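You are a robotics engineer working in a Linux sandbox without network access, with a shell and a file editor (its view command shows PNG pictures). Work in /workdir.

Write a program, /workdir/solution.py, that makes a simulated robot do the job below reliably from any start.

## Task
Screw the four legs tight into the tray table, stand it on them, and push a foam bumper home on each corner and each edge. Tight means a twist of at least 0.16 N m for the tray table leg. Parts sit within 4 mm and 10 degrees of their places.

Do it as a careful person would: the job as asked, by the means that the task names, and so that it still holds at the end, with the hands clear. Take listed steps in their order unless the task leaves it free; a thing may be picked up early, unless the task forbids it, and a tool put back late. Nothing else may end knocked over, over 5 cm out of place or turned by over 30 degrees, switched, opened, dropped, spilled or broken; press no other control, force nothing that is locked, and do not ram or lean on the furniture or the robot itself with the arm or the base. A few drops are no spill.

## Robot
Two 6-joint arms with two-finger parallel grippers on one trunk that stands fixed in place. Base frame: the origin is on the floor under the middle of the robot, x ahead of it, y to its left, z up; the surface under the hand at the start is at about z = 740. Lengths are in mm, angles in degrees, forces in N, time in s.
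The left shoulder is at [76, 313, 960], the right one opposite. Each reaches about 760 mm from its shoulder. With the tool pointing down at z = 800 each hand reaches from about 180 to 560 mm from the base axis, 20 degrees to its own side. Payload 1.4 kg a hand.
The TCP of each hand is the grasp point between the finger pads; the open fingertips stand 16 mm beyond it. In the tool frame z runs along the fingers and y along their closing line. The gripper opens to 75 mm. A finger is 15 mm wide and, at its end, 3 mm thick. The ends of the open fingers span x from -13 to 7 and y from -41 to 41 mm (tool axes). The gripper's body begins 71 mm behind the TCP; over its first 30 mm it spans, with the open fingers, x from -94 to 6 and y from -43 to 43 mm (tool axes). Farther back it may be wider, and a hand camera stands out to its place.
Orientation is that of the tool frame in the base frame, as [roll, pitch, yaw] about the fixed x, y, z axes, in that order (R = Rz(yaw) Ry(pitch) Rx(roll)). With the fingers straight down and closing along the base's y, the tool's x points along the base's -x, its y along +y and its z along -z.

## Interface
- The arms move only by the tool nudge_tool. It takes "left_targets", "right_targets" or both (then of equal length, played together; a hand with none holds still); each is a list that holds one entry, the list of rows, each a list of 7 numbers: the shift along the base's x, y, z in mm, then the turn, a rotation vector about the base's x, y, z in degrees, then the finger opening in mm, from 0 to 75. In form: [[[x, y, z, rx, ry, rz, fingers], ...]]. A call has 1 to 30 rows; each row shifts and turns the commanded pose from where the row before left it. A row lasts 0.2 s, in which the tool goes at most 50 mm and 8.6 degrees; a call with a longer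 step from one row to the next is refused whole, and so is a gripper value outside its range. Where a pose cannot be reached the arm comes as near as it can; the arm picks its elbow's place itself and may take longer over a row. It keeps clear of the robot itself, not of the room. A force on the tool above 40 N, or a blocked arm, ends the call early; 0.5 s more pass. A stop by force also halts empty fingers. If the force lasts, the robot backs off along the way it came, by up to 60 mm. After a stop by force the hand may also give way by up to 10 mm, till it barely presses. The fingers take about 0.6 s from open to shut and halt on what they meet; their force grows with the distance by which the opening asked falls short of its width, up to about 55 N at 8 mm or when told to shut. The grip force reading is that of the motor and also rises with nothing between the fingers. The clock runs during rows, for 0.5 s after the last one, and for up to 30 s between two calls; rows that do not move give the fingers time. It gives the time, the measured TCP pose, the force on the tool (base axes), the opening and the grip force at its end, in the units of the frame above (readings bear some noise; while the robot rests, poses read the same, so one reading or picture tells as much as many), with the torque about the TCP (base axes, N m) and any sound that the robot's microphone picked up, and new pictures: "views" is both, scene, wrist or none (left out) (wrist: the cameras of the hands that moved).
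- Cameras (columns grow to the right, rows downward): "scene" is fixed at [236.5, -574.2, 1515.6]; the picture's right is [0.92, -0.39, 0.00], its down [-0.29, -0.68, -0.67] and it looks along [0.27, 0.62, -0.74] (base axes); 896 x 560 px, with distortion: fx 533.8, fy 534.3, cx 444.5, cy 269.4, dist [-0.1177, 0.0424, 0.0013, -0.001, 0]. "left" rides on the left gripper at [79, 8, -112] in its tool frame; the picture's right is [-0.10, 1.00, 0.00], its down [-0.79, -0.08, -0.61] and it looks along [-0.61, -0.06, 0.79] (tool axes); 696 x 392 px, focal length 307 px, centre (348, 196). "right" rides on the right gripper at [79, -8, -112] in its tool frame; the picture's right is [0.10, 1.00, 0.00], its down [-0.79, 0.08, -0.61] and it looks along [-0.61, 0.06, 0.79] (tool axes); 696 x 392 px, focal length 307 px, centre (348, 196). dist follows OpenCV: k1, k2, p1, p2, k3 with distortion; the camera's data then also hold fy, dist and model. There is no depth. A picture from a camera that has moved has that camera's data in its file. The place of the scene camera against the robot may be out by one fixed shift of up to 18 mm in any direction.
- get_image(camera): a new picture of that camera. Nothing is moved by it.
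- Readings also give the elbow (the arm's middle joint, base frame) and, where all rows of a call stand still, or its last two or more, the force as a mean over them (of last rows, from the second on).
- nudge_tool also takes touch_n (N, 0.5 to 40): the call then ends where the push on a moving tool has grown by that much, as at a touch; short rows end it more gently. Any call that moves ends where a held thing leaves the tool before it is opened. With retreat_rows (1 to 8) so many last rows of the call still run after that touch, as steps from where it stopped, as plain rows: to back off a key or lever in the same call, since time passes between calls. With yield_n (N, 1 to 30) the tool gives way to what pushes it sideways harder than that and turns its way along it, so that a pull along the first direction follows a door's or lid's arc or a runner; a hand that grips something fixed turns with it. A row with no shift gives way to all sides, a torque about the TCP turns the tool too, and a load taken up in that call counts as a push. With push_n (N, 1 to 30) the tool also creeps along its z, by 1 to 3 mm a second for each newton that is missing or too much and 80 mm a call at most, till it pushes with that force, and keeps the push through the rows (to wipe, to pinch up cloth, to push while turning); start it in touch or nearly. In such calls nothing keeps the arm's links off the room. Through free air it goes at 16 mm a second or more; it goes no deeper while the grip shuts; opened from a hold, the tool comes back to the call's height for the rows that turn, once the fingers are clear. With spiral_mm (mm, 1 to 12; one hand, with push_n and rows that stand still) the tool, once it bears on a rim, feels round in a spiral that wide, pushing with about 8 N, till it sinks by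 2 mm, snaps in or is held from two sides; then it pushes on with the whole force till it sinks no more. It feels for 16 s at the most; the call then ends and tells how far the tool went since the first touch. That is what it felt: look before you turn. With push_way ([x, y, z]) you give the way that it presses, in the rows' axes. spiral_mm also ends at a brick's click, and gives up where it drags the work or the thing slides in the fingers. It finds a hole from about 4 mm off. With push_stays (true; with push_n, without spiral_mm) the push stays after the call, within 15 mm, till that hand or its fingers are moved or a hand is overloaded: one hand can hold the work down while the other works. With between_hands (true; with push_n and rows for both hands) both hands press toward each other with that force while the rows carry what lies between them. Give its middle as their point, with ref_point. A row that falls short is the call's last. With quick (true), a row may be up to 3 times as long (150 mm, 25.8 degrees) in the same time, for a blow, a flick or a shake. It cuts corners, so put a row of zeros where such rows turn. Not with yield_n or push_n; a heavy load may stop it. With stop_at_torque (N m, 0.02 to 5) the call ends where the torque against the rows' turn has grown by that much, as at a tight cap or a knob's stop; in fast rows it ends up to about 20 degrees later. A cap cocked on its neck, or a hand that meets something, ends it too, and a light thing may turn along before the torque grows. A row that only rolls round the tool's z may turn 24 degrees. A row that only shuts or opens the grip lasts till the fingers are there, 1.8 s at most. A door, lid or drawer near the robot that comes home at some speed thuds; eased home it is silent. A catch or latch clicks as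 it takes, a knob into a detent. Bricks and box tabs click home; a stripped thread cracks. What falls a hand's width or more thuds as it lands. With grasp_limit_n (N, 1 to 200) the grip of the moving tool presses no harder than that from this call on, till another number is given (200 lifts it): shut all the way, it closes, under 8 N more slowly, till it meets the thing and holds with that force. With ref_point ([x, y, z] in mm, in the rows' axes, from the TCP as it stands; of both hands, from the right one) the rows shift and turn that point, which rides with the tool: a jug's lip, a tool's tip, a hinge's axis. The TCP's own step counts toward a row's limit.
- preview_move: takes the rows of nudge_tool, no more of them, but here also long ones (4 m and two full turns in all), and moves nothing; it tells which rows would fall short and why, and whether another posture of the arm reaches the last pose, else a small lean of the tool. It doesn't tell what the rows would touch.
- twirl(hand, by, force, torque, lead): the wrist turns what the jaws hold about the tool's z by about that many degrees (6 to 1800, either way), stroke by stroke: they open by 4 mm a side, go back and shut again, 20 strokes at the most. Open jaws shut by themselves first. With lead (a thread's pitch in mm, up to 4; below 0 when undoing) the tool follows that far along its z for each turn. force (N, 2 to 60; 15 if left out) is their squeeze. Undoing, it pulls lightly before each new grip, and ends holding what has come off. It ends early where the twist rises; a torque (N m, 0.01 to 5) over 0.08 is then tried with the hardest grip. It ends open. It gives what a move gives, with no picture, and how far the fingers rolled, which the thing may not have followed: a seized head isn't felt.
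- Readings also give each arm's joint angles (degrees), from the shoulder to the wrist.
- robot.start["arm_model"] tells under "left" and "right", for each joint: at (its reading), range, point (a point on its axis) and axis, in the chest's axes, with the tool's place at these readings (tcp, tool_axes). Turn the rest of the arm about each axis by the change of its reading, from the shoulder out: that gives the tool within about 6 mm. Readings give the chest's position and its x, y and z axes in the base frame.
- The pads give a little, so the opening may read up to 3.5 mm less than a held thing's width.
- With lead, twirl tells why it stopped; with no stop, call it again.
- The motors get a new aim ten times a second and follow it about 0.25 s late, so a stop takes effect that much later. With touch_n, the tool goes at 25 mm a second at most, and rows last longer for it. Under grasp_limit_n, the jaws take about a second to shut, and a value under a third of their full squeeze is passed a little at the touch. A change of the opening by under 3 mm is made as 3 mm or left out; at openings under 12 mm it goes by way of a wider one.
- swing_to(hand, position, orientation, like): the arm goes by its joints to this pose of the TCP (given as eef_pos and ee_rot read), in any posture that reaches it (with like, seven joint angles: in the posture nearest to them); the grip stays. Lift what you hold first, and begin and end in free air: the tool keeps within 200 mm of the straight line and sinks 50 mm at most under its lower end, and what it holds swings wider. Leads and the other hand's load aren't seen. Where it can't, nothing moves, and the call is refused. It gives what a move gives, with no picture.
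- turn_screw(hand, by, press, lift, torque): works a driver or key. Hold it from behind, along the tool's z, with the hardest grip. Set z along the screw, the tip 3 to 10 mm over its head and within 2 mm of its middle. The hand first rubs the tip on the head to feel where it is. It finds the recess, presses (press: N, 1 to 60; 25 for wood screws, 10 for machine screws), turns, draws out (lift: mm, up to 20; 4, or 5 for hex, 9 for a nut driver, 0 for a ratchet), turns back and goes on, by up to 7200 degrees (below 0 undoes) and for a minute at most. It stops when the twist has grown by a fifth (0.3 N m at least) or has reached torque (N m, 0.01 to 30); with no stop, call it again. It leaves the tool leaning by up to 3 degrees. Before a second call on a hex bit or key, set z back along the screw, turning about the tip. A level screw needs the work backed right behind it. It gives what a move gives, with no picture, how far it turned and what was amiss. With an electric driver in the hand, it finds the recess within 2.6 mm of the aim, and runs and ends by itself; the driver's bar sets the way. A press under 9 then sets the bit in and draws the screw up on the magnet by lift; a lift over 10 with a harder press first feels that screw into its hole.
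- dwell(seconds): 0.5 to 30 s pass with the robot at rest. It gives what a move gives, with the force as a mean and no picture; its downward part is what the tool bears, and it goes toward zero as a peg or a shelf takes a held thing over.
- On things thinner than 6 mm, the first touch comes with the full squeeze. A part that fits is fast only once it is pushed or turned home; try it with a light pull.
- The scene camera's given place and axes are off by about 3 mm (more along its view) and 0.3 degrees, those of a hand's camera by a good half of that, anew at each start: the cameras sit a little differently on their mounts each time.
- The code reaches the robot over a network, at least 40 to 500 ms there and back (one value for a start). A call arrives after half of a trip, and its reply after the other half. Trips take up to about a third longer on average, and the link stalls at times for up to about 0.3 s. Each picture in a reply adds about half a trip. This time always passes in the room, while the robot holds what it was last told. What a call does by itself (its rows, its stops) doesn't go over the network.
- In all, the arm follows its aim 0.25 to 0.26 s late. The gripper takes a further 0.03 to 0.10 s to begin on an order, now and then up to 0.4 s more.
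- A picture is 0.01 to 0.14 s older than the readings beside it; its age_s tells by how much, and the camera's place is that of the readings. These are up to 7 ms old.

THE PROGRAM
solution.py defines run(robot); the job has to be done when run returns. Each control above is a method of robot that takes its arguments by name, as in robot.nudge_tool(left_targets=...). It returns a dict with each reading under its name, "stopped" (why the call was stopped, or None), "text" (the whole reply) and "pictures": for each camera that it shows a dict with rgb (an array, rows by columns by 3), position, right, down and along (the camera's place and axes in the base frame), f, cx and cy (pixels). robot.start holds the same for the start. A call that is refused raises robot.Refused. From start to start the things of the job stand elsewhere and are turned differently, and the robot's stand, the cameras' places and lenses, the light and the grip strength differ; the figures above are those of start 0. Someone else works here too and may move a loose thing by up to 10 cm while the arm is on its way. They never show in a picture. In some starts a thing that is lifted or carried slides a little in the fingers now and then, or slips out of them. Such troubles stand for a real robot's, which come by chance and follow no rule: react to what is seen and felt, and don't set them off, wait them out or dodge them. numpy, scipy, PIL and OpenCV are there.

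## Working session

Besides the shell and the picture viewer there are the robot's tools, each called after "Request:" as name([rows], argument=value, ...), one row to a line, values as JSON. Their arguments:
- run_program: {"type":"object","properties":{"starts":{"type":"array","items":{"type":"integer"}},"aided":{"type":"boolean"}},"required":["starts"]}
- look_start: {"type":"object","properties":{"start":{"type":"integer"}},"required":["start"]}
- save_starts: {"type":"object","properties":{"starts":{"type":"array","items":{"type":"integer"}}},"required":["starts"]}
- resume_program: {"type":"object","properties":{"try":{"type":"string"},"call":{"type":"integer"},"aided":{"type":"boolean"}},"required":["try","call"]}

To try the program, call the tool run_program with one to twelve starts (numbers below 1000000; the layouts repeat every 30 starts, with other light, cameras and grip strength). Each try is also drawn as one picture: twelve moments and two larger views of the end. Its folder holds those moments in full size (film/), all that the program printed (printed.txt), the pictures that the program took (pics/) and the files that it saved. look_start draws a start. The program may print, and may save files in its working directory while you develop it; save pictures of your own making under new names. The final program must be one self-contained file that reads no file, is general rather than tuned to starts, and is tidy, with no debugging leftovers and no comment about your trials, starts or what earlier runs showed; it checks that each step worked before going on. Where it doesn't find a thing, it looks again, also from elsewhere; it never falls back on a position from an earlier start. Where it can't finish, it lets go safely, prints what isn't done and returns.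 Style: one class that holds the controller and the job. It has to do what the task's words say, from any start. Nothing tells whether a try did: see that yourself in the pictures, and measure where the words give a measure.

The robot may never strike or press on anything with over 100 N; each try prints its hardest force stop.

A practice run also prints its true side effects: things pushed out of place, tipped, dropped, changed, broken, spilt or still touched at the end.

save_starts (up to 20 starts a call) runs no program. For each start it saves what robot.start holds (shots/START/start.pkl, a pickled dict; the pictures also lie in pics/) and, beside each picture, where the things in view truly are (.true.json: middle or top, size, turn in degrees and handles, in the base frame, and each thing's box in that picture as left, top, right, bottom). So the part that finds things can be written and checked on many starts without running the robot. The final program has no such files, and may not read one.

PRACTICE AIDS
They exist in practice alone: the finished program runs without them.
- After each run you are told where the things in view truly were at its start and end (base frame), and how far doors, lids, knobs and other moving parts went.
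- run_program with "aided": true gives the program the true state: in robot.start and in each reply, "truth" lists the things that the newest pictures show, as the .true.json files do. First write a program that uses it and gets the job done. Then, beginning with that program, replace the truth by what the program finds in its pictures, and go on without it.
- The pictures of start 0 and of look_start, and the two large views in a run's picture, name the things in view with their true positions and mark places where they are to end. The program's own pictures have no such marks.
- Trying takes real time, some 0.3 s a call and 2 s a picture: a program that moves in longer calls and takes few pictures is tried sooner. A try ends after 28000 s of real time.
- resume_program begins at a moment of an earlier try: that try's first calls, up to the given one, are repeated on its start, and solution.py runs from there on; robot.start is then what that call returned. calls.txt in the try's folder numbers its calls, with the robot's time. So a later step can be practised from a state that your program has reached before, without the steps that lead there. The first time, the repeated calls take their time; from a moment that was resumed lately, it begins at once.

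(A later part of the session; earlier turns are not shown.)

```bash
cd /workdir; ls; wc -l src/*.py; ls runs | tail -15; cat dev/fl.py
```

```text
build.py
dev
k0.py
lg.sh
maps.py
pics
runs
shots
solution.py
src
start0
summ.py
   369 src/a_geometry.py
   258 src/b_pictures.py
   198 src/c_clearance.py
   470 src/d_estimate.py
   397 src/e_motion.py
   253 src/f_handling.py
   307 src/g_legs.py
   175 src/h_turn.py
   408 src/i_bumpers.py
    95 src/j_job.py
     4 src/z_run.py
  2934 total
064_start46
064_start47
064_start49
066_start42
066_start43
066_start46
066_start47
066_start49
066_start52
066_start54
066_start55
066_start56
066_start57
066_start58
066_start59
"""fl.py RUN from to word: calls with the truth of the things with that word"""
exec(open('/workdir/dev/lib.py').read())
d=run_of(sys.argv[1]);lo,hi=int(sys.argv[2]),int(sys.argv[3]);prev=set()
for c in d['calls']:
    T={(t['name'][:2]+t['name'][-1],*map(int,t['centre']),int(t['yaw']),int(t['tilt'])) for t in c.get('truth') or [] if any(w in t['name'] for w in sys.argv[4:])}
    if lo<=c['n']<=hi:
        k=c['call'][1];hs=[h for h in HANDS if h+'_targets' in k or k.get('hand')==h]
        print(c['n'],c['call'][0][:2],*[f"{h[0]}{len(k.get(h+'_targets',[[]])[0])} {np.round(c[h+'_eef_pos']).astype(int).tolist()} w{c[h+'_grip_width']:.0f} F{length(np.array(c[h+'_ft_force'])):.0f}".replace(', ',',') for h in hs],'V'*('views' in k),*[str(t).replace(' ','').replace("'",'') for t in T-prev])
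    prev=T
```

```bash
cd /workdir; cat src/g_legs.py
```

```text
    # -------------------------------------------------------------------------------------- legs

    def leg_grasps(self, name):
        """Grasps across a leg from all sides but below, in its frame, with their costs."""
        turns = spin(2, self.random.uniform(0, 360, 8000)) @ spin(1, self.random.uniform(0, 360, 8000))
        poses = self.place(name) @ turns
        turns = turns[(poses[:, 2, 2] < -0.3) & (np.abs(poses[:, 2, 1]) < 0.7)].repeat(8, 0)
        along = self.random.uniform(-52, 52, len(turns))
        grasps = shift(0, 0, along) @ turns
        depth = self.off_the_ground(name, grasps, GRASP_OPENING)
        behind = (LEG_HALF + along * np.sign(turns[:, 2, 2])) * np.abs(turns[:, 2, 2]) - depth
        costs = depth / 8 + 4 * (self.place(name) @ turns)[:, 2, 1] ** 2 + (along / 52) ** 4
        keep = (depth < 12) & (behind < 50)
        return (grasps @ shift(0, 0, -depth))[keep], costs[keep]

    def top_grasp(self, hand, name):
        """The best grasp from above on the foot of a standing leg, or None."""
        grasps = shift(0, 0, LEG_HALF - TOP_GRIP) @ pointing_down(np.arange(0, 360, 7.5))
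        costs = self.feasible(hand, (self.place(name) @ grasps)[:, None] @ WITHDRAWING, 0, LEG_OPENING, [name])
        return grasps[np.argmin(costs)] if np.isfinite(costs.min()) else None

    def stand_up(self, name, hand):
        """Stands a leg on its bored end near this hand, or lays it so that this can be done next.

        Spots from which it could fall or roll over the near edge are shunned.
        """
        grasps, costs = self.leg_grasps(name)
        turns, brink = spin(2, np.arange(0, 360, 15)), self.place("board")[0, 3] - BOARD_HALF[0]
        moves = self.moves[name] = self.moves[name] + 1
        spots = self.resting_places(name, shift(0, 0, [LEG_HALF]), 28 if moves < 3 else 18)
        distance = length((spots[:, :3, 3] - BASE[hand])[:, :2])
        spots, distance = (part[(distance > 260) & (distance < 480)] for part in (spots, distance))
        wishes = np.maximum(distance - 430, 0) / 30 + np.maximum(brink + 150 - spots[:, 0, 3], 0) / 50
        plan = self.plan_move(name, HANDS, grasps, costs + 3 * grasps[:, 2, 2] + 3, GRASP_OPENING,
                              (spots[:, None] @ turns).reshape(-1, 4, 4), wishes.repeat(len(turns)))
        if plan is None or plan.cost > 6 + 3 * moves:
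            lying = self.resting_places(name, turns @ shift(0, 0, 15) @ spin(1, 90.9), 14)
            outward = (lying[:, :3, 3] - BASE["left"]) * [1, 1, 0]
            runway = (lying[:, 0, 3] - brink) / np.maximum(np.abs(lying[:, 1, 2]), 0.1)
            wishes = (3 * (1 + (unit(outward) * lying[:, :3, 2]).sum(1)) + np.abs(length(outward) - 430) / 60
                      + np.maximum(260 - runway, 0) / 30)
            rolled = (lying[:, None] @ turns).reshape(-1, 4, 4)
            laying = self.plan_move(name, HANDS, grasps, costs, GRASP_OPENING, rolled, wishes.repeat(len(turns)))
            if plan is None or laying and laying.cost + 1 + 3 * moves < plan.cost:
                plan = laying
        if plan is None:
            return False
        self.pick_up(plan.hand, name, plan.grasp, GRASP_OPENING, 30)
        self.set_down(plan.hand, plan.target, GRASP_OPENING)
        return True

    def rake(self, name):
        """Rolls a leg that lies out of reach toward the robot, under the flat of a finger.

        The fingertip must not slide off the leg's near side, which would squirt it away.  So where
        the board's edge may stop the leg, the stroke is no longer than the finger's overhang.
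        """
        leg, room, plans = self.place(name), self.clearance(self.spheres_of([name]), [name], floor=False), []
        turn, lean, roll, overhang, along = grid(np.arange(-40, 41, 10), (50, 55, 60), (-90, 90),
                                                 (15, 25, 35, 45, 55, 65), (-20, 0, 20))
        for hand in HANDS:
            away = unit(np.cross(leg[:3, 2], Z))
            away *= np.sign(away @ (leg[:3, 3] - BASE[hand]))
            tips = leg[:3, 3] + np.outer(along, leg[:3, 2]) + np.outer(overhang, away) + 40 * Z
            poses = shift(*tips.T) @ pointing_down(heading(away) + turn, lean) @ spin(2, roll) @ shift(0, 0, -16)
            for _ in range(6):
                poses = shift(0, 0, -gap_to_kind("leg", inverse(leg) @ poses, 0)) @ poses
            ends = placed_spheres(shift(*-np.outer(overhang, away).T) @ leg, SHAPES["leg"].spheres)
            is_level = self.floor(ends).max(1) <= self.ground(leg[None, :3, 3])
            rolled = np.where(is_level, overhang, overhang / 2 - 4)
            stroke = np.outer(2 * rolled, 0.09 * Z - away)
            ways = np.stack([shift(*share * stroke.T) @ shift(0, 0, up) @ poses for share, up in
                             ((0, 30), (0, 10), (0, 0), (0, 0), (0.5, 0), (1, 0), (1.1, 25))], 1)
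            ends = placed_spheres(shift(*-np.outer(rolled, away).T) @ leg, SHAPES["leg"].spheres)
            costs = (turn / 25) ** 2 + np.abs(along) / 20 - rolled / 5
            costs[self.clearance(ends, [name], floor=False) < min(8, room)] = np.inf
            costs = self.feasible(hand, ways, costs, 0, [name])
            plans.append((costs.min(), hand, ways[np.argmin(costs)], rolled[np.argmin(costs)] * away))
        cost, hand, way, rolled = min(plans, key=lambda plan: plan[0])
        if not np.isfinite(cost):
            return False
        self.arms[hand].opening = 0.0
        self.travel(hand, self.joints_for(hand, way[0]), hold=2)
        self.look(hand)
        self.exert({hand: (way[1:], np.outer([0, 0, 1, 1, 1, 0], -2 * Z))}, 0.25, least=np.array([1, 1, 3, 1, 1, 3]))
        self.things[name].pose = shift(*-rolled) @ leg
        self.loosen(name, (12, 5, 3, 0, 0, 5))
        return True

    def stud(self, index):
        return carry(self.place("tray"), STUDS)[index]

    def over_stud(self, hand, index, height, rolls):
        """Tool poses that point down at a stud from this height, at these rolls about it."""
        stud = self.stud(index)
        return shift(*stud + height * Z) @ pointing_down(heading(stud - BASE[hand]) + rolls)

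    def bore(self, name, index):
        """Where the bored end of a leg is, as seen from the foot of a stud."""
        return (self.place(name) @ shift(0, 0, -LEG_HALF))[:3, 3] - self.stud(index)

    def set_on_stud(self, hand, name, index):
        """Takes a standing leg by its foot and taps it down on a stud till it slips over."""
        def lowered_to(height):
            poses = self.holding(hand, shift(*self.stud(index)) @ shift(0, 0, LEG_HALF + np.asarray(height)))
            turn = heading(self.stud(index) - BASE[hand]) + 70 - heading(-poses[..., :3, 0])
            return shift(*self.stud(index)) @ spin(2, turn) @ shift(*-self.stud(index)) @ poses

        self.pick_up(hand, name, self.top_grasp(hand, name), LEG_OPENING, 29)
        self.travel(hand, self.joints_for(hand, lowered_to(34)), hold=2)
        rings = [(0, 4), (1.4, 6), (2.7, 10)]
        for rings in (rings[:2], rings):
            self.check_hold(hand)
            correction, way = np.zeros(3), lowered_to([36, 36, 27, 18, 8.5])
            for spot in (radius * spin(2, 360 * i / count)[:3, 0] for radius, count in rings for i in range(count)):
                path = self.joints_for(hand, shift(*spot + correction) @ way)
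                path[:, 4:], path[:2, 0] = self.arms[hand].aim[4:], path[:2, 0] + [-1.2, -0.6]
                self.drive({hand: path}, 0.22, 1, {hand: 0})
                miss = self.bore(name, index)
                if miss[2] < 12.5:
                    self.glide(hand, shift(0, 0, 1 - miss[2]) @ self.place(hand), 0.2, 1)
                    if self.bore(name, index)[2] < 10:
                        self.seat(name, index, shift(*STUDS[index] + (LEG_HALF + 5) * Z))
                        self.things[name].turned = 0
                        return
                correction[:2] += 0.8 * np.clip(spot - miss, -6, 6)[:2]
            self.glide(hand, lowered_to(28), 0.3)
        raise RuntimeError(f"the {name} didn't find its stud")

    def seat(self, name, index, pose, spread=(0.3, 0.3, 1.5, 0.3, 0.3, 0.3)):
        """From now on a part has this pose on the tray."""
        self.put(name, self.place("tray") @ pose, np.zeros(6))
        thing = self.things[name]
        thing.pose, thing.parent, thing.seat = pose, "tray", index
        self.loosen(name, spread)

    def twist_felt(self, hand):
        return self.reply[hand + "_ft_torque"][2]

    def screw_in(self, hand, name):
        """Turns a leg down its stud, the last of it in small steps, till it bears well over the twist asked."""
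        leg = self.things[name]

        def turning(first, last, height=-1.5):
            return self.over_stud(hand, leg.seat, 2 * LEG_HALF - TOP_GRIP + 2 + height,
                                  np.linspace(first, last, int(abs(last - first) / 8) + 2)[1:])

        rolls = np.arange(110, -111, -5.0)
        rolls = rolls[slack(self.joints_for(hand, self.over_stud(hand, leg.seat, 110, rolls))) > 2]
        if len(rolls) < 18:
            raise RuntimeError(f"the {name} is out of reach")
        self.park(OTHER[hand])
        roll = wrapped(heading(-self.place(hand)[:3, 0]) - heading(self.stud(leg.seat) - BASE[hand]))
        self.clasp(hand, name, 29, 28)
        twist = 0
        for step in range(90):
            if roll - rolls[-1] < 12:
                self.glide(hand, turning(roll, rolls[0], 1), 2.2, 1, fingers=(LEG_OPENING, 0))
                roll = rolls[0]
                if abs(self.arms[hand].width - 28) > 4:
                    self.things[name].lost = leg.turned < 300
                    raise RuntimeError(f"the {hand} hand lost the {name}")
            turn = min(max(THREAD - 35 - leg.turned, 5 if twist > 0.12 else 11), roll - rolls[-1])
            leg = self.things[name]
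            leg.turned, roll = leg.turned + turn, roll - turn
            self.exert({hand: (turning(roll + turn, roll), np.zeros(3))}, 2 if turn > 12 else 0.7)
            twist = self.twist_felt(hand)
            if twist > 0.33 and turn < 12:
                self.seat(name, leg.seat, shift(*STUDS[leg.seat] + (LEG_HALF + 0.3) * Z))
                self.done.add(name)
                break
            if twist > 0.2 and turn >= 12:
                leg.turned = max(leg.turned, THREAD)
        self.release(hand, LEG_OPENING)
        self.loosen("tray", (3, 3, 0, 0, 0, 1.5))

    def reachable_studs(self, motion=np.eye(4)):
        """For each stud its nearer hand, and how far beyond that hand's reach it lies."""
        studs = carry(motion @ self.place("tray"), STUDS)
        distances = np.array([length((studs - BASE[hand])[..., :2]) for hand in HANDS])
        return distances.argmin(0), np.maximum(distances.min(0) - 462, 0)

    def next_leg_step(self):
        """Does whatever brings the legs nearer to being tight on their studs."""
        nearer, beyond = self.reachable_studs()
        for name in LEGS:
            index = self.things[name].seat
            if index is not None and name not in self.done:
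                hand = HANDS[nearer[index]]
                self.reach(hand, name, self.top_grasp(hand, name), LEG_OPENING)
                return self.screw_in(hand, name)
        taken = [self.things[name].seat for name in LEGS]
        loose = [name for name in LEGS if self.things[name].seat is None and self.is_known(name)]
        studs = sorted((index for index in range(4) if index not in taken and beyond[index] == 0),
                       key=lambda index: (-nearer[index], -self.stud(index)[0]))
        if not studs:
            return self.shift_tray()
        for index in studs:
            hand = HANDS[nearer[index]]
            for name in loose:
                if self.place(name)[2, 2] > 0.97 and self.top_grasp(hand, name) is not None:
                    self.set_on_stud(hand, name, index)
                    return self.screw_in(hand, name)
        slab = placed_spheres(self.place("tray"), SHAPES["tray"].spheres)
        loose.sort(key=lambda name: self.place(name)[0, 3] / 3 + between(self.spheres_of([name]), slab))
        for name in loose:
            self.confirm(name)
            if self.stand_up(name, HANDS[nearer[studs[0]]]):
                return None
        for name in loose:
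            if self.rake(name):
                return None
        raise RuntimeError("no loose leg is within reach")

    # ------------------------------------------------------------------------ moving the whole tray

    def table_parts(self):
        return ["tray"] + self.riders("tray")

    def plan_both_hands(self, parts, ways, costs, motions):
        """The best ways, one for each hand, on which the hands hold two parts of the table and keep apart."""
        options = []
        for hand, name in zip(HANDS, parts):
            others = [part for part in self.table_parts() if part != name]
            totals = self.feasible(hand, ways[hand], costs[hand], LEG_OPENING, [name], 3, carried=(others, motions))
            best = np.argsort(totals)[:min(24, np.isfinite(totals).sum())]
            if not len(best):
                return None
            spheres = self.spheres_at(hand, self.joints_for(hand, ways[hand][best]), LEG_OPENING)
            options.append((best, totals[best], spheres[..., SPARSE, :]))
        (left, left_costs, left_spheres), (right, right_costs, right_spheres) = options
        gaps = between(left_spheres[:, None], right_spheres[None]).min(-1)
        totals = np.where(gaps > ARM_GAP + 6, left_costs[:, None] + right_costs + 80 / np.maximum(gaps, 1), np.inf)
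        i, j = np.unravel_index(np.argmin(totals), totals.shape)
        if not np.isfinite(totals[i, j]):
            return None
        return SimpleNamespace(parts=parts, motions=motions, cost=totals[i, j],
                               ways={"left": ways["left"][left[i]], "right": ways["right"][right[j]]})

    def take_table(self, plan, squeeze):
        """Each hand grips a leg or a stud; the first two poses of its way lead in to the grasp."""
        grasps = {hand: inverse(self.place(name)) @ plan.ways[hand][1] for hand, name in zip(HANDS, plan.parts)}
        for hand, name in zip(HANDS, plan.parts):
            self.reach(hand, name, grasps[hand], LEG_OPENING, inverse(plan.ways[hand][1]) @ plan.ways[hand][0])
            self.clasp(hand, name, 29 if name in LEGS else 8, squeeze)

    def shift_tray(self):
        """Slides the tray by two legs or studs to where the free studs are in reach and it lies across."""
        tray, board = self.place("tray"), self.place("board")
        taken = [self.things[name].seat for name in LEGS]
        skew = wrapped(90 - heading(tray[:3, 0]), 180)
        turns = np.r_[skew * np.array([0, 0.33, 0.67, 1]), skew - 16, skew + 16, skew - 180 * np.sign(skew)]
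        x, y, turn = grid(np.arange(max(board[0, 3] - 130, 330), 440, 15), board[1, 3] + np.arange(-120, 121, 15), turns)
        share = np.linspace(0, 1, 7)
        motions = (shift(np.outer(x - tray[0, 3], share), np.outer(y - tray[1, 3], share), 0) @ shift(*tray[:3, 3])
                   @ spin(2, np.outer(turn, share)) @ shift(*-tray[:3, 3]))
        free = [index for index in range(4) if index not in taken]
        beyond = self.reachable_studs(shift(8, 0, 0) @ motions[:, -1])[1][:, free]
        rim = np.concatenate([block(np.linspace(-153, 153, 14), (-103, 103), [6]),
                              block((-153, 153), np.linspace(-103, 103, 10), [6])])
        rim = placed_spheres(motions[:, 1:] @ tray, np.c_[rim, np.full(len(rim), 12)])
        gaps = self.gap_from([name for name in self.things if name not in self.table_parts()], rim).min(-1)
        costs = ((beyond > 0).sum(1) * 3 + beyond.sum(1) / 20 + np.abs(wrapped(turn - skew, 180)) / 8
                 + np.maximum(12 - gaps, 0) / 4 + length(np.c_[x - tray[0, 3], y - tray[1, 3]]) / 100)
        yaw, lean = grid(np.arange(0, 360, 15), np.arange(-30, 51, 10))
        on_leg, on_stud = pointing_down(yaw, lean), pointing_down(yaw, lean) @ shift(-2, 0, -12)
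        on_stud = shift(0, 0, 2.5 - tip_height(on_stud, 0)) @ on_stud
        handles = [(name, shift(*self.stud(self.things[name].seat) + (2 * LEG_HALF - TOP_GRIP) * Z) @ on_leg)
                   for name in LEGS if name in self.done]
        handles += [("tray", shift(*self.stud(index)) @ on_stud) for index in free]
        pairs = sorted(((left, right) for left in handles for right in handles if left is not right),
                       key=lambda pair: sum(length((grasps[0, :3, 3] - BASE[hand])[:2]) ** 2
                                            for hand, (_, grasps) in zip(HANDS, pair)))[:4]
        order = np.argsort(costs + self.random.uniform(0, 0.5, len(costs)))
        for goal in np.r_[order[:4], order[4:200:10]]:
            steps = np.concatenate([motions[goal, :1], motions[goal], motions[goal, -1:]])
            for pair in pairs:
                ways = {hand: steps @ grasps[:, None] for hand, (_, grasps) in zip(HANDS, pair)}
                for way in ways.values():
                    way[:, [0, -1]] = way[:, [0, -1]] @ WITHDRAWING[1]
                plan = self.plan_both_hands([name for name, _ in pair], ways,
                                            dict.fromkeys(HANDS, np.abs(lean) / 25), steps)
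                if plan:
                    return self.drag(plan)
        raise RuntimeError("the tray can't be slid into reach")

    def drag(self, plan):
        """Slides the tray along with both hands, pulling as hard as its friction asks."""
        self.take_table(plan, 10)
        motions = plan.motions[1:-1]
        tray, starts = self.place("tray"), np.array([self.place(hand)[:3, 3] for hand in HANDS])
        corners = carry(motions @ tray, block((-120, 120), (-85, 85), [0]))
        rubbing = unit(np.diff(corners, axis=0)) * TRAY_FRICTION / 4
        grips = carry(motions[1:], starts)
        span, middle = grips[:, 0] - grips[:, 1], grips.mean(1, keepdims=True)
        couple = np.cross(np.cross(corners[1:] - middle, rubbing).sum(1) * Z, span) / length(span)[:, None] ** 2
        self.exert({hand: (motions[1:] @ self.place(hand), rubbing.sum(1) / 2 + SIDE[hand] * couple)
                    for hand in HANDS}, 0.3, 2)
        self.relax(*HANDS)
        ends = np.array([self.place(hand)[:3, 3] for hand in HANDS])
        turn = spin(2, heading(ends[0] - ends[1]) - heading(starts[0] - starts[1]))
        self.things["tray"].pose = shift(*ends.mean(0)[:2], 0) @ turn @ shift(*-starts.mean(0)[:2], 0) @ tray
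        self.loosen("tray", (5, 5, 0, 0, 0, 2.5))
        for hand in HANDS:
            self.release(hand, LEG_OPENING + 10)
        self.confirm("tray")
```

```bash
cd /workdir; cat src/e_motion.py
```

```text
    # ------------------------------------------------------------------------------------ moving

    def read(self, reply):
        self.heard.update(sound for sound in ("snap", "pop") if sound in reply["text"].partition("heard:")[2])
        for hand, arm in self.arms.items():
            joints, finer = from_readings(hand, reply[hand + "_joint angles"]), solve(hand, read_pose(reply, hand))
            joints = finer if np.abs(finer - joints).max() < 0.4 else joints
            arm.width = reply[hand + "_grip_width"]
            if np.abs(joints - arm.joints).max() + np.abs(arm.command - joints - arm.lag).max() > 0.02:
                self.set_joints(hand, joints, arm.command - joints)

    def take_over(self, hand):
        """Commands the arm to where it is: a stop, or many rows, leave its command unknown."""
        arm = self.arms[hand]
        arm.command = arm.aim = np.clip(arm.joints, LOWEST, HIGHEST)
        arm.load, arm.way, arm.lag, arm.placed = np.zeros(6), np.zeros(6), np.zeros(6), None
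        arm.rows = 0
        pose = tool(hand, arm.command)
        angles = Rotation.from_matrix(pose[:3, :3]).as_euler("xyz", degrees=True)
        try:
            self.read(self.robot.swing_to(hand=hand, position=pose[:3, 3].tolist(),
                                          orientation=angles.tolist(),
                                          like=to_readings(hand, arm.command)))
        except self.robot.Refused:
            pass

    def friction(self, hand, joints):
        """How far each joint's command has to lead for it to move."""
        return self.arms[hand].friction + LOADED_FRICTION * np.abs(own_weight(chain(hand, joints)))

    def rows_for(self, tracks, hold, stretch=1):
        """Turns tracks of aims and loads into rows that make up for friction and the slow wrist."""
        commands = {}
        for hand, track in tracks.items():
            arm = self.arms[hand]
            track = np.concatenate([track, track[-1:].repeat(hold, 0)])
            steps = np.diff(track, axis=0)[:, :6]
            lead = np.concatenate([(steps[:-1] + steps[1:]) / 2, np.zeros((1, 6))]) * LEAD_ROWS
            commands[hand] = [arm.command]
            for point, step, ahead, friction in zip(track[1:], steps, lead, self.friction(hand, track[1:, :6])):
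                arm.way = np.where(np.abs(step) > 0.01, np.sign(step), arm.way)
                commands[hand].append(np.clip(
                    point[:6] + point[6:] + ahead + arm.bias + arm.way * friction, LOWEST, HIGHEST))
            arm.rows += len(steps)
            arm.aim, arm.load, arm.command = track[-1, :6], track[-1, 6:], commands[hand][-1]
        for _ in range(6):
            poses = {hand: tool(hand, np.array(joints)) for hand, joints in commands.items()}
            rows = {hand: difference(pose[1:], pose[:-1]) for hand, pose in poses.items()}
            too_long = np.any([(length(row[:, :3]) > 49 * stretch) | (length(row[:, 3:]) > 8.5 * stretch)
                               for row in rows.values()], 0)
            if not too_long.any():
                break
            for joints in commands.values():
                for i in np.flatnonzero(too_long)[::-1]:
                    joints.insert(i + 1, (joints[i] + joints[i + 1]) / 2)
        return {hand: np.c_[row, np.full(len(row), self.arms[hand].opening)] for hand, row in rows.items()}

    def send(self, rows, **options):
        """Plays rows, and tells why they were cut short if they were; both arms are then taken over."""
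        count = len(next(iter(rows.values())))
        for first in range(0, count, 30):
            targets = {hand + "_targets": [row[first:first + 30].tolist()] for hand, row in rows.items()}
            self.reply = self.robot.nudge_tool(**targets, **options)
            self.read(self.reply)
            trouble = self.reply["stopped"] or "out of reach" * ("out of reach" in self.reply["text"])
            if not trouble and first + 30 >= count and any(self.is_astray(hand) for hand in rows):
                trouble = "the arm didn't follow"
            if trouble:
                for hand in HANDS if self.reply["stopped"] else rows:
                    self.take_over(hand)
                return trouble
        return None

    def is_astray(self, hand):
        arm = self.arms[hand]
        return not arm.load.any() and np.abs(arm.aim - arm.joints).max() > 12

    def drive(self, paths, pace=1.0, hold=1, loads=None, fingers=(None, None), at_once=False,
              least=1e-3, may_stop=False, **options):
        """Moves arms together through joint angles.

        Loads are command offsets that make forces; fingers are openings for before and after;
        least is the least number of rows for each step.  At once means in one call: an arm that
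        ends a call under a heavy load counts as blocked.  A move that may stop tells why it did.
        """
        points = {}
        for hand, path in paths.items():
            arm, path = self.arms[hand], np.reshape(path, (-1, 6))
            load = np.broadcast_to(0 if loads is None else loads[hand], path.shape)
            start = np.r_[arm.joints if loads is None else arm.aim, arm.load]
            points[hand] = np.vstack([start, np.c_[path, load]])
            arm.opening = arm.opening if fingers[0] is None else float(fingers[0])
        rows_needed = least
        for hand, track in points.items():
            poses = tool(hand, track[:, :6] + track[:, 6:])
            steps = difference(poses[1:], poses[:-1])
            rows_needed = np.maximum(rows_needed, np.max(
                [length(steps[:, :3]) / 38, length(steps[:, 3:]) / 6.5,
                 np.abs(np.diff(track, axis=0)).max(1) / 7], 0) / pace)
        clock = np.r_[0, np.cumsum(rows_needed)]
        if at_once:
            clock *= min(1, 22.9 / clock[-1])
        parts, is_quick = int(np.ceil(clock[-1] / 23)), bool(pace > 1.1)
        before = {hand: self.arms[hand].joints for hand in paths}
        for part in range(parts):
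            count = int(np.ceil(clock[-1] / parts * 1.1 + min(clock[-1], 1.5) - 0.3)) or 1
            speeds = np.minimum(np.minimum(np.arange(count) + 1, count - np.arange(count)), 2.5)
            times = (part + np.r_[0, np.cumsum(speeds)] / speeds.sum()) * clock[-1] / parts
            tracks = {hand: np.transpose([np.interp(times, clock, column) for column in track.T])
                      for hand, track in points.items()}
            rows = self.rows_for(tracks, hold if part == parts - 1 else 0, 3 if is_quick else 1)
            for hand in paths:
                if part == 0 and fingers[0] is not None:
                    rows[hand] = np.vstack([self.finger_row(hand, fingers[0]), rows[hand]])
                if part == parts - 1 and fingers[1] is not None:
                    rows[hand] = np.vstack([rows[hand], self.finger_row(hand, fingers[1])])
            stopped = self.send(rows, **options, **({"quick": True} if is_quick else {}))
            if stopped and may_stop:
                return stopped
            if stopped:
                raise RuntimeError(f"a move was stopped: {stopped}")
        if loads is None and hold >= 2 and fingers[1] is None:
            for hand in paths:
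                self.learn_friction(hand, before[hand])
        return None

    def learn_friction(self, hand, before):
        arm = self.arms[hand]
        miss = (arm.aim - arm.joints) * (np.abs(arm.aim - before) > 1)
        if np.abs(miss).max() < 1.6:
            arm.lessons += 1
            miss *= max(1 / (arm.lessons + 5), 0.05)
            arm.bias = np.clip(arm.bias + miss, -0.8, 0.8)
            arm.friction = np.clip(arm.friction + miss * arm.way, 0.4 * IDLE_FRICTION, 2 * IDLE_FRICTION)

    def settle(self, hand, pose, tolerances, tries=3):
        """Corrects the tool till it is within these tolerances of a pose; gives the share that it misses by."""
        arm = self.arms[hand]
        for attempt in range(tries + 1):
            miss = np.abs(difference(pose, self.place(hand)) / tolerances).max()
            if miss < 1 or attempt == tries:
                return miss
            step = self.joints_for(hand, pose, arm.lag) - arm.joints
            worth_it = np.abs(step) > np.array([0.2, 0.1, 0.1, 0.3, 0.3, 0.5])
            start = np.where(worth_it, arm.joints, arm.aim)
            trim = np.where(step * arm.way > 0, arm.load + arm.aim - start, arm.load * ~worth_it)
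            self.send(self.rows_for({hand: np.c_[[start, start + worth_it * step], [trim, trim]]}, 2))

    def glide(self, hand, poses, pace=0.4, hold=2, **options):
        """Moves the tool straight to a pose, or through several."""
        if poses.ndim == 2:
            poses = straight(self.place(hand), poses, 4)
        return self.drive({hand: self.joint_path(hand, poses)}, pace, hold, **options)

    def within_reach(self, hand, poses):
        """The poses, leaned about the fingers as far as it takes to keep the elbow and the wrist off their stops."""
        leans = np.arange(0, 20.0)[:, None]
        outward = shift(*poses[:, :3, 3].T) @ spin(2, heading(poses[:, :3, 3] - BASE[hand]))
        options = outward @ spin(1, -leans) @ inverse(outward) @ poses
        joints = solve(hand, inverse(self.footing(hand)) @ options)
        excess = np.maximum(STRETCHED - joints[..., 2], 0) + np.maximum(joints[..., 3] - CROOKED, 0)
        return options[np.argmin(excess + leans / 4, 0), np.arange(len(poses))]

    def joint_path(self, hand, poses, loads=0.0):
        """The readings along a way, with the backlash that each joint's direction brings."""
        arm, poses = self.arms[hand], self.within_reach(hand, poses)
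        steps = np.diff(self.joints_for(hand, np.concatenate([[self.place(hand)], poses])), axis=0)
        ways = np.where(np.abs(steps) > 0.02, np.sign(steps), arm.way)
        return self.joints_for(hand, poses, ways * FRICTION + loads)

    def exert(self, moves, pace=0.4, hold=1, **options):
        """Moves tools together; moves gives each hand's poses, and the forces and moments to exert there."""
        paths, loads = {}, {}
        for hand, (poses, forces, *moments) in moves.items():
            frames = chain(hand, self.joints_for(hand, self.within_reach(hand, poses)))
            twisting = sum((joint_axes(frames) * moment[..., None, :]).sum(-1) for moment in moments)
            loads[hand] = (torques(frames, frames[:, 6, :3, 3], forces) + twisting) / STIFFNESS
            paths[hand] = self.joint_path(hand, poses, loads[hand])
        return self.drive(paths, pace, hold, loads, **options)

    def relax(self, *hands):
        """Takes the strain out of arms that press on something."""
        for hand in hands:
            self.arms[hand].way = np.zeros(6)
        self.drive({hand: self.arms[hand].joints for hand in hands})

    def finger_row(self, hand, opening):
        self.arms[hand].opening = float(opening)
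        return np.array([[0] * 6 + [opening]], float)

    def grip(self, hand, opening, **options):
        """Sets the fingers and gives the width that they come to."""
        self.send({hand: self.finger_row(hand, opening)}, **options)
        return self.arms[hand].width

    def pictures(self, *hands):
        self.send({hand: self.finger_row(hand, self.arms[hand].opening) for hand in hands}, views="wrist")
        return [self.view_of(hand, self.reply["pictures"][hand]) for hand in hands]

    def look(self, hand):
        """Takes a picture and tells how well it bears out each thing."""
        return self.absorb(self.pictures(hand)[0])

    # ---------------------------------------------------------------------------------- planning

    def riders(self, name):
        """All things that move with this hand or thing."""
        return [rider for child, thing in self.things.items() if thing.parent == name
                for rider in [child] + self.riders(child)]

    def spheres_of(self, names, frame=None):
        """The spheres that cover these things, in the frame of a hand, a thing or the base."""
        return np.concatenate([np.zeros((0, 4))] + [
            placed_spheres(inverse(self.place(frame)) @ self.place(name),
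                           SHAPES[self.things[name].kind].spheres) for name in names])

    def spheres_now(self, hand):
        return arm_spheres(self.arm_now(hand)[0], self.arms[hand].width)

    def gap_from(self, names, spheres):
        """The least distance of each set of spheres from these things."""
        flat, gaps = spheres.reshape(-1, 4), [np.full(spheres.shape[:-1], 99.0)]
        low, high = (flat[:, :3] - flat[:, 3:]).min(0), (flat[:, :3] + flat[:, 3:]).max(0)
        for name in names:
            pose = self.place(name)
            for part in SHAPES[self.things[name].kind].solids:
                middle = (pose @ part.frame)[:3, 3]
                if length(middle - np.clip(middle, low, high)) < length(part.half) + 40:
                    gaps.append(gap_to(part, pose, spheres))
        return np.min(gaps, (0, -1))

    def floor(self, spheres):
        """The height of the board where a sphere is over it or next to it, and else that of the desk."""
        board = np.abs(spheres[..., :2] - self.place("board")[:2, 3])
        return np.where((board < BOARD_HALF + 3 + spheres[..., 3:]).all(-1), BOARD_TOP, DESK)

    def clearance(self, spheres, ignore=(), floor=True):
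        """The least distance of each set of spheres from the things, the desk and the robot's stand."""
        gaps = [gap_to(part, np.eye(4), spheres) for part in ROBOT_SOLIDS]
        if floor:
            gaps.append(spheres[..., 2] - spheres[..., 3] - self.floor(spheres))
        if self.things["tray"].lost:
            top = self.spheres_of(self.table_parts())[:, 2].max() + 15
            gaps.append(gap_to(solid((-280, 280), (-280, 280), (0, top), True),
                               shift(*self.place("tray")[:2, 3], 0), spheres))
        names = [name for name in self.things if name not in ignore]
        return np.minimum(np.min(gaps, (0, -1)), self.gap_from(names, spheres))

    def spheres_at(self, hand, joints, opening):
        spheres = arm_spheres(self.frames(hand, joints), opening)
        spheres[..., 3] += np.clip(spheres[..., 3] - 6, 0, 4)
        return spheres

    def spheres_taken(self, hand):
        """The room that an arm takes up, and where the robot itself believes it to be."""
        arm = self.arms[hand]
        return np.concatenate([self.spheres_now(hand)[SPARSE], arm_spheres(chain(hand, arm.command), arm.width)[SPARSE]])

    def arm_clearance(self, hand, joints, opening, ignore=(), other=True):
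        """The clearance of an arm at these readings; what it holds isn't counted."""
        spheres = self.spheres_at(hand, joints, opening)
        gaps = np.minimum(self.clearance(spheres, list(ignore) + self.riders(hand)), gap_to_self(hand, joints) + 10)
        if other:
            gaps = np.minimum(gaps, between(spheres[..., SPARSE, :], self.spheres_taken(OTHER[hand])) - ARM_GAP + 10)
        return gaps

    def way_clearance(self, hand, joints):
        """The clearance of an arm and of what it holds, at each of these readings."""
        arm, riders = self.arms[hand], self.riders(hand)
        gaps = self.arm_clearance(hand, joints, max(arm.width, arm.opening))
        if riders:
            spheres = placed_spheres(self.frames(hand, joints)[..., 6, :, :], self.spheres_of(riders, hand))
            gaps = np.minimum(gaps, self.clearance(spheres, riders))
            gaps = np.minimum(gaps, between(spheres, self.spheres_now(OTHER[hand])[SPARSE]) - 15)
        return gaps

    def route(self, hand, goal):
        """A path of joint angles to the goal that keeps clear of everything, or None."""
        start = self.arms[hand].joints
        ends = np.array([start, goal])
        end_gaps, poses = self.way_clearance(hand, ends), self.frames(hand, ends)[:, 6]

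        def raised(end, height, back=0):
            shares = np.array([1, 0.75, 0.5])
            options = self.joints_for(hand, shift(0, 0, height * shares) @ poses[end] @ shift(0, 0, -back * shares))
            fine = slack(options) > -25
            return np.clip(options[np.argmax(fine)], LOWEST + 2, HIGHEST - 2) if fine.any() else ends[end]

        detours = [[]] + [[raised(0, first), raised(1, second)] for first, second in
                          ((40, 40), (100, 40), (40, 100), (100, 100), (170, 170))]
        for count in range(120):
            lifts = self.random.uniform(-20, (140, 70), (2, 2)).clip(0)
            middle = (start + goal) / 2 + self.random.normal([0, -20, -10, 0, 0, 0], [15, 15, 15, 15, 15, 30])
            detours.append([raised(0, *lifts[0]), *[np.clip(middle, LOWEST + 5, HIGHEST - 5)] * (count % 2),
                            raised(1, *lifts[1])])
        best, least = None, -8
        for detour in detours:
            path = subdivided(np.array([start, *detour, goal]), 2.5)
            run = np.r_[0, np.cumsum(length(np.diff(tool(hand, path)[:, :3, 3], axis=0)))]
            needed = np.minimum(22, np.minimum(end_gaps[0] - 2 + run / 6, end_gaps[1] - 2 + (run[-1] - run) / 6))
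            spare = (self.way_clearance(hand, path) - needed).min()
            if spare > least:
                best, least = path[1:], spare
            if spare >= 0:
                break
        return best

    def travel(self, hand, goal, hold=1, room=90):
        """Takes an arm to these joint angles, moving the other one out of the way if need be."""
        other = OTHER[hand]
        may_move = not self.arms[other].held
        if self.arms[hand].rows > 150:
            self.take_over(hand)
        if may_move and between(self.spheres_at(hand, goal, 50), self.spheres_now(other)) < room:
            self.park(other)
        path = self.route(hand, goal)
        if path is None and may_move:
            self.park(other)
        self.follow(hand, self.way_out(hand, goal) if path is None else path, hold)

    def way_out(self, hand, goal):
        """A route to the goal; a hand that is hemmed in first backs off."""
        path = self.route(hand, goal)
        if path is None and self.way_clearance(hand, self.arms[hand].joints) < 22:
            self.back_off(hand)
            path = self.route(hand, goal)
        if path is None:
            raise RuntimeError(f"the {hand} arm has no free way")
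        return path

    def follow(self, hand, path, hold):
        """Goes along a route, the slower the nearer it comes to something."""
        joints = np.vstack([self.arms[hand].joints, path])
        steps = length(np.diff(self.spheres_at(hand, joints, 0)[:, [0, 34, 46], :3], axis=0)).max(1)
        gaps = ndimage.minimum_filter1d(self.way_clearance(hand, joints), 3)[1:]
        pace = 1.0 if self.arms[hand].held else 1.4
        self.drive({hand: path}, pace, hold, least=pace * steps / np.interp(gaps, (3, 12, 22), (12, 25, 80)) + 1e-3)

    def is_parked(self, hand):
        return np.abs(self.arms[hand].joints - PARKED * MIRROR[hand]).max() < 6

    def park(self, hand):
        if not self.is_parked(hand):
            self.follow(hand, self.way_out(hand, PARKED * MIRROR[hand]), 0)

    def rate(self, hand, poses):
        """The joint angles for sequences of poses, and how awkward each is: infinite if out of reach."""
        true = solve(hand, inverse(self.footing(hand)) @ poses)
        rough = true - self.arms[hand].errors[ZERO]
        room = slack(rough).min(-1)
        cost = (np.maximum(9 - room, 0) ** 2 / 20 + (np.abs(rough[..., 4]).max(-1) / 70) ** 4
                + (np.abs(rough[..., 5]).max(-1) / 130) ** 2
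                + (np.maximum(STRETCHED + 24 - true[..., 2].min(-1), 0) / 12) ** 2
                + (np.maximum(true[..., 3].max(-1) - CROOKED + 8, 0) / 8) ** 2)
        return rough, np.where(room > 2.5, cost, np.inf)

    def feasible(self, hand, poses, costs, opening, ignore=(), margin=2.5, enough=40, carried=None):
        """The costs of sequences of poses, with awkwardness and closeness added; the cheapest only.

        Carried gives things that move along, and their motion at each pose of the sequence.
        """
        costs, checked = costs + self.rate(hand, poses)[1], np.full(len(poses), np.inf)
        order = np.argsort(costs)[:min(3000, np.isfinite(costs).sum())]
        batch = max(20, 500 // poses.shape[1])
        for first in range(0, len(order), batch):
            chosen = order[first:first + batch]
            joints = self.joints_for(hand, poses[chosen])
            spheres = self.spheres_at(hand, joints, opening)
            gaps = self.clearance(spheres, [*ignore, *self.riders(hand), *(carried[0] if carried else ())])
            gaps = np.minimum(gaps, gap_to_self(hand, joints) - 7)
            if carried:
                gaps = np.minimum(gaps, self.gap_from(carried[0], placed_spheres(inverse(carried[1]), spheres)))
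            gaps = gaps.min(-1)
            checked[chosen] = np.where(gaps > margin, costs[chosen] + 4 / np.maximum(gaps, 1), np.inf)
            if np.isfinite(checked).sum() >= enough:
                break
        return checked

    # ----------------------------------------------------------------------------------- finding

    def survey(self):
        """Looks over the desk from several sides, finds all things and calibrates the arms."""
        for hand in HANDS:
            self.take_over(hand)
            self.arms[hand].opening = 0.0
        views = []
        for joints in SURVEY:
            self.drive({hand: joints * MIRROR[hand] for hand in HANDS}, hold=2)
            views += self.pictures(*HANDS)
        if not self.search("board", views):
            raise RuntimeError("the work board was not found")
        for name in PARTS[:1] + ["leaflet"] + PARTS[1:]:
            if not self.search(name, views):
                self.lose(name)
        self.revisit(views, [name for name in self.things if self.is_known(name)])
        self.views = views
```

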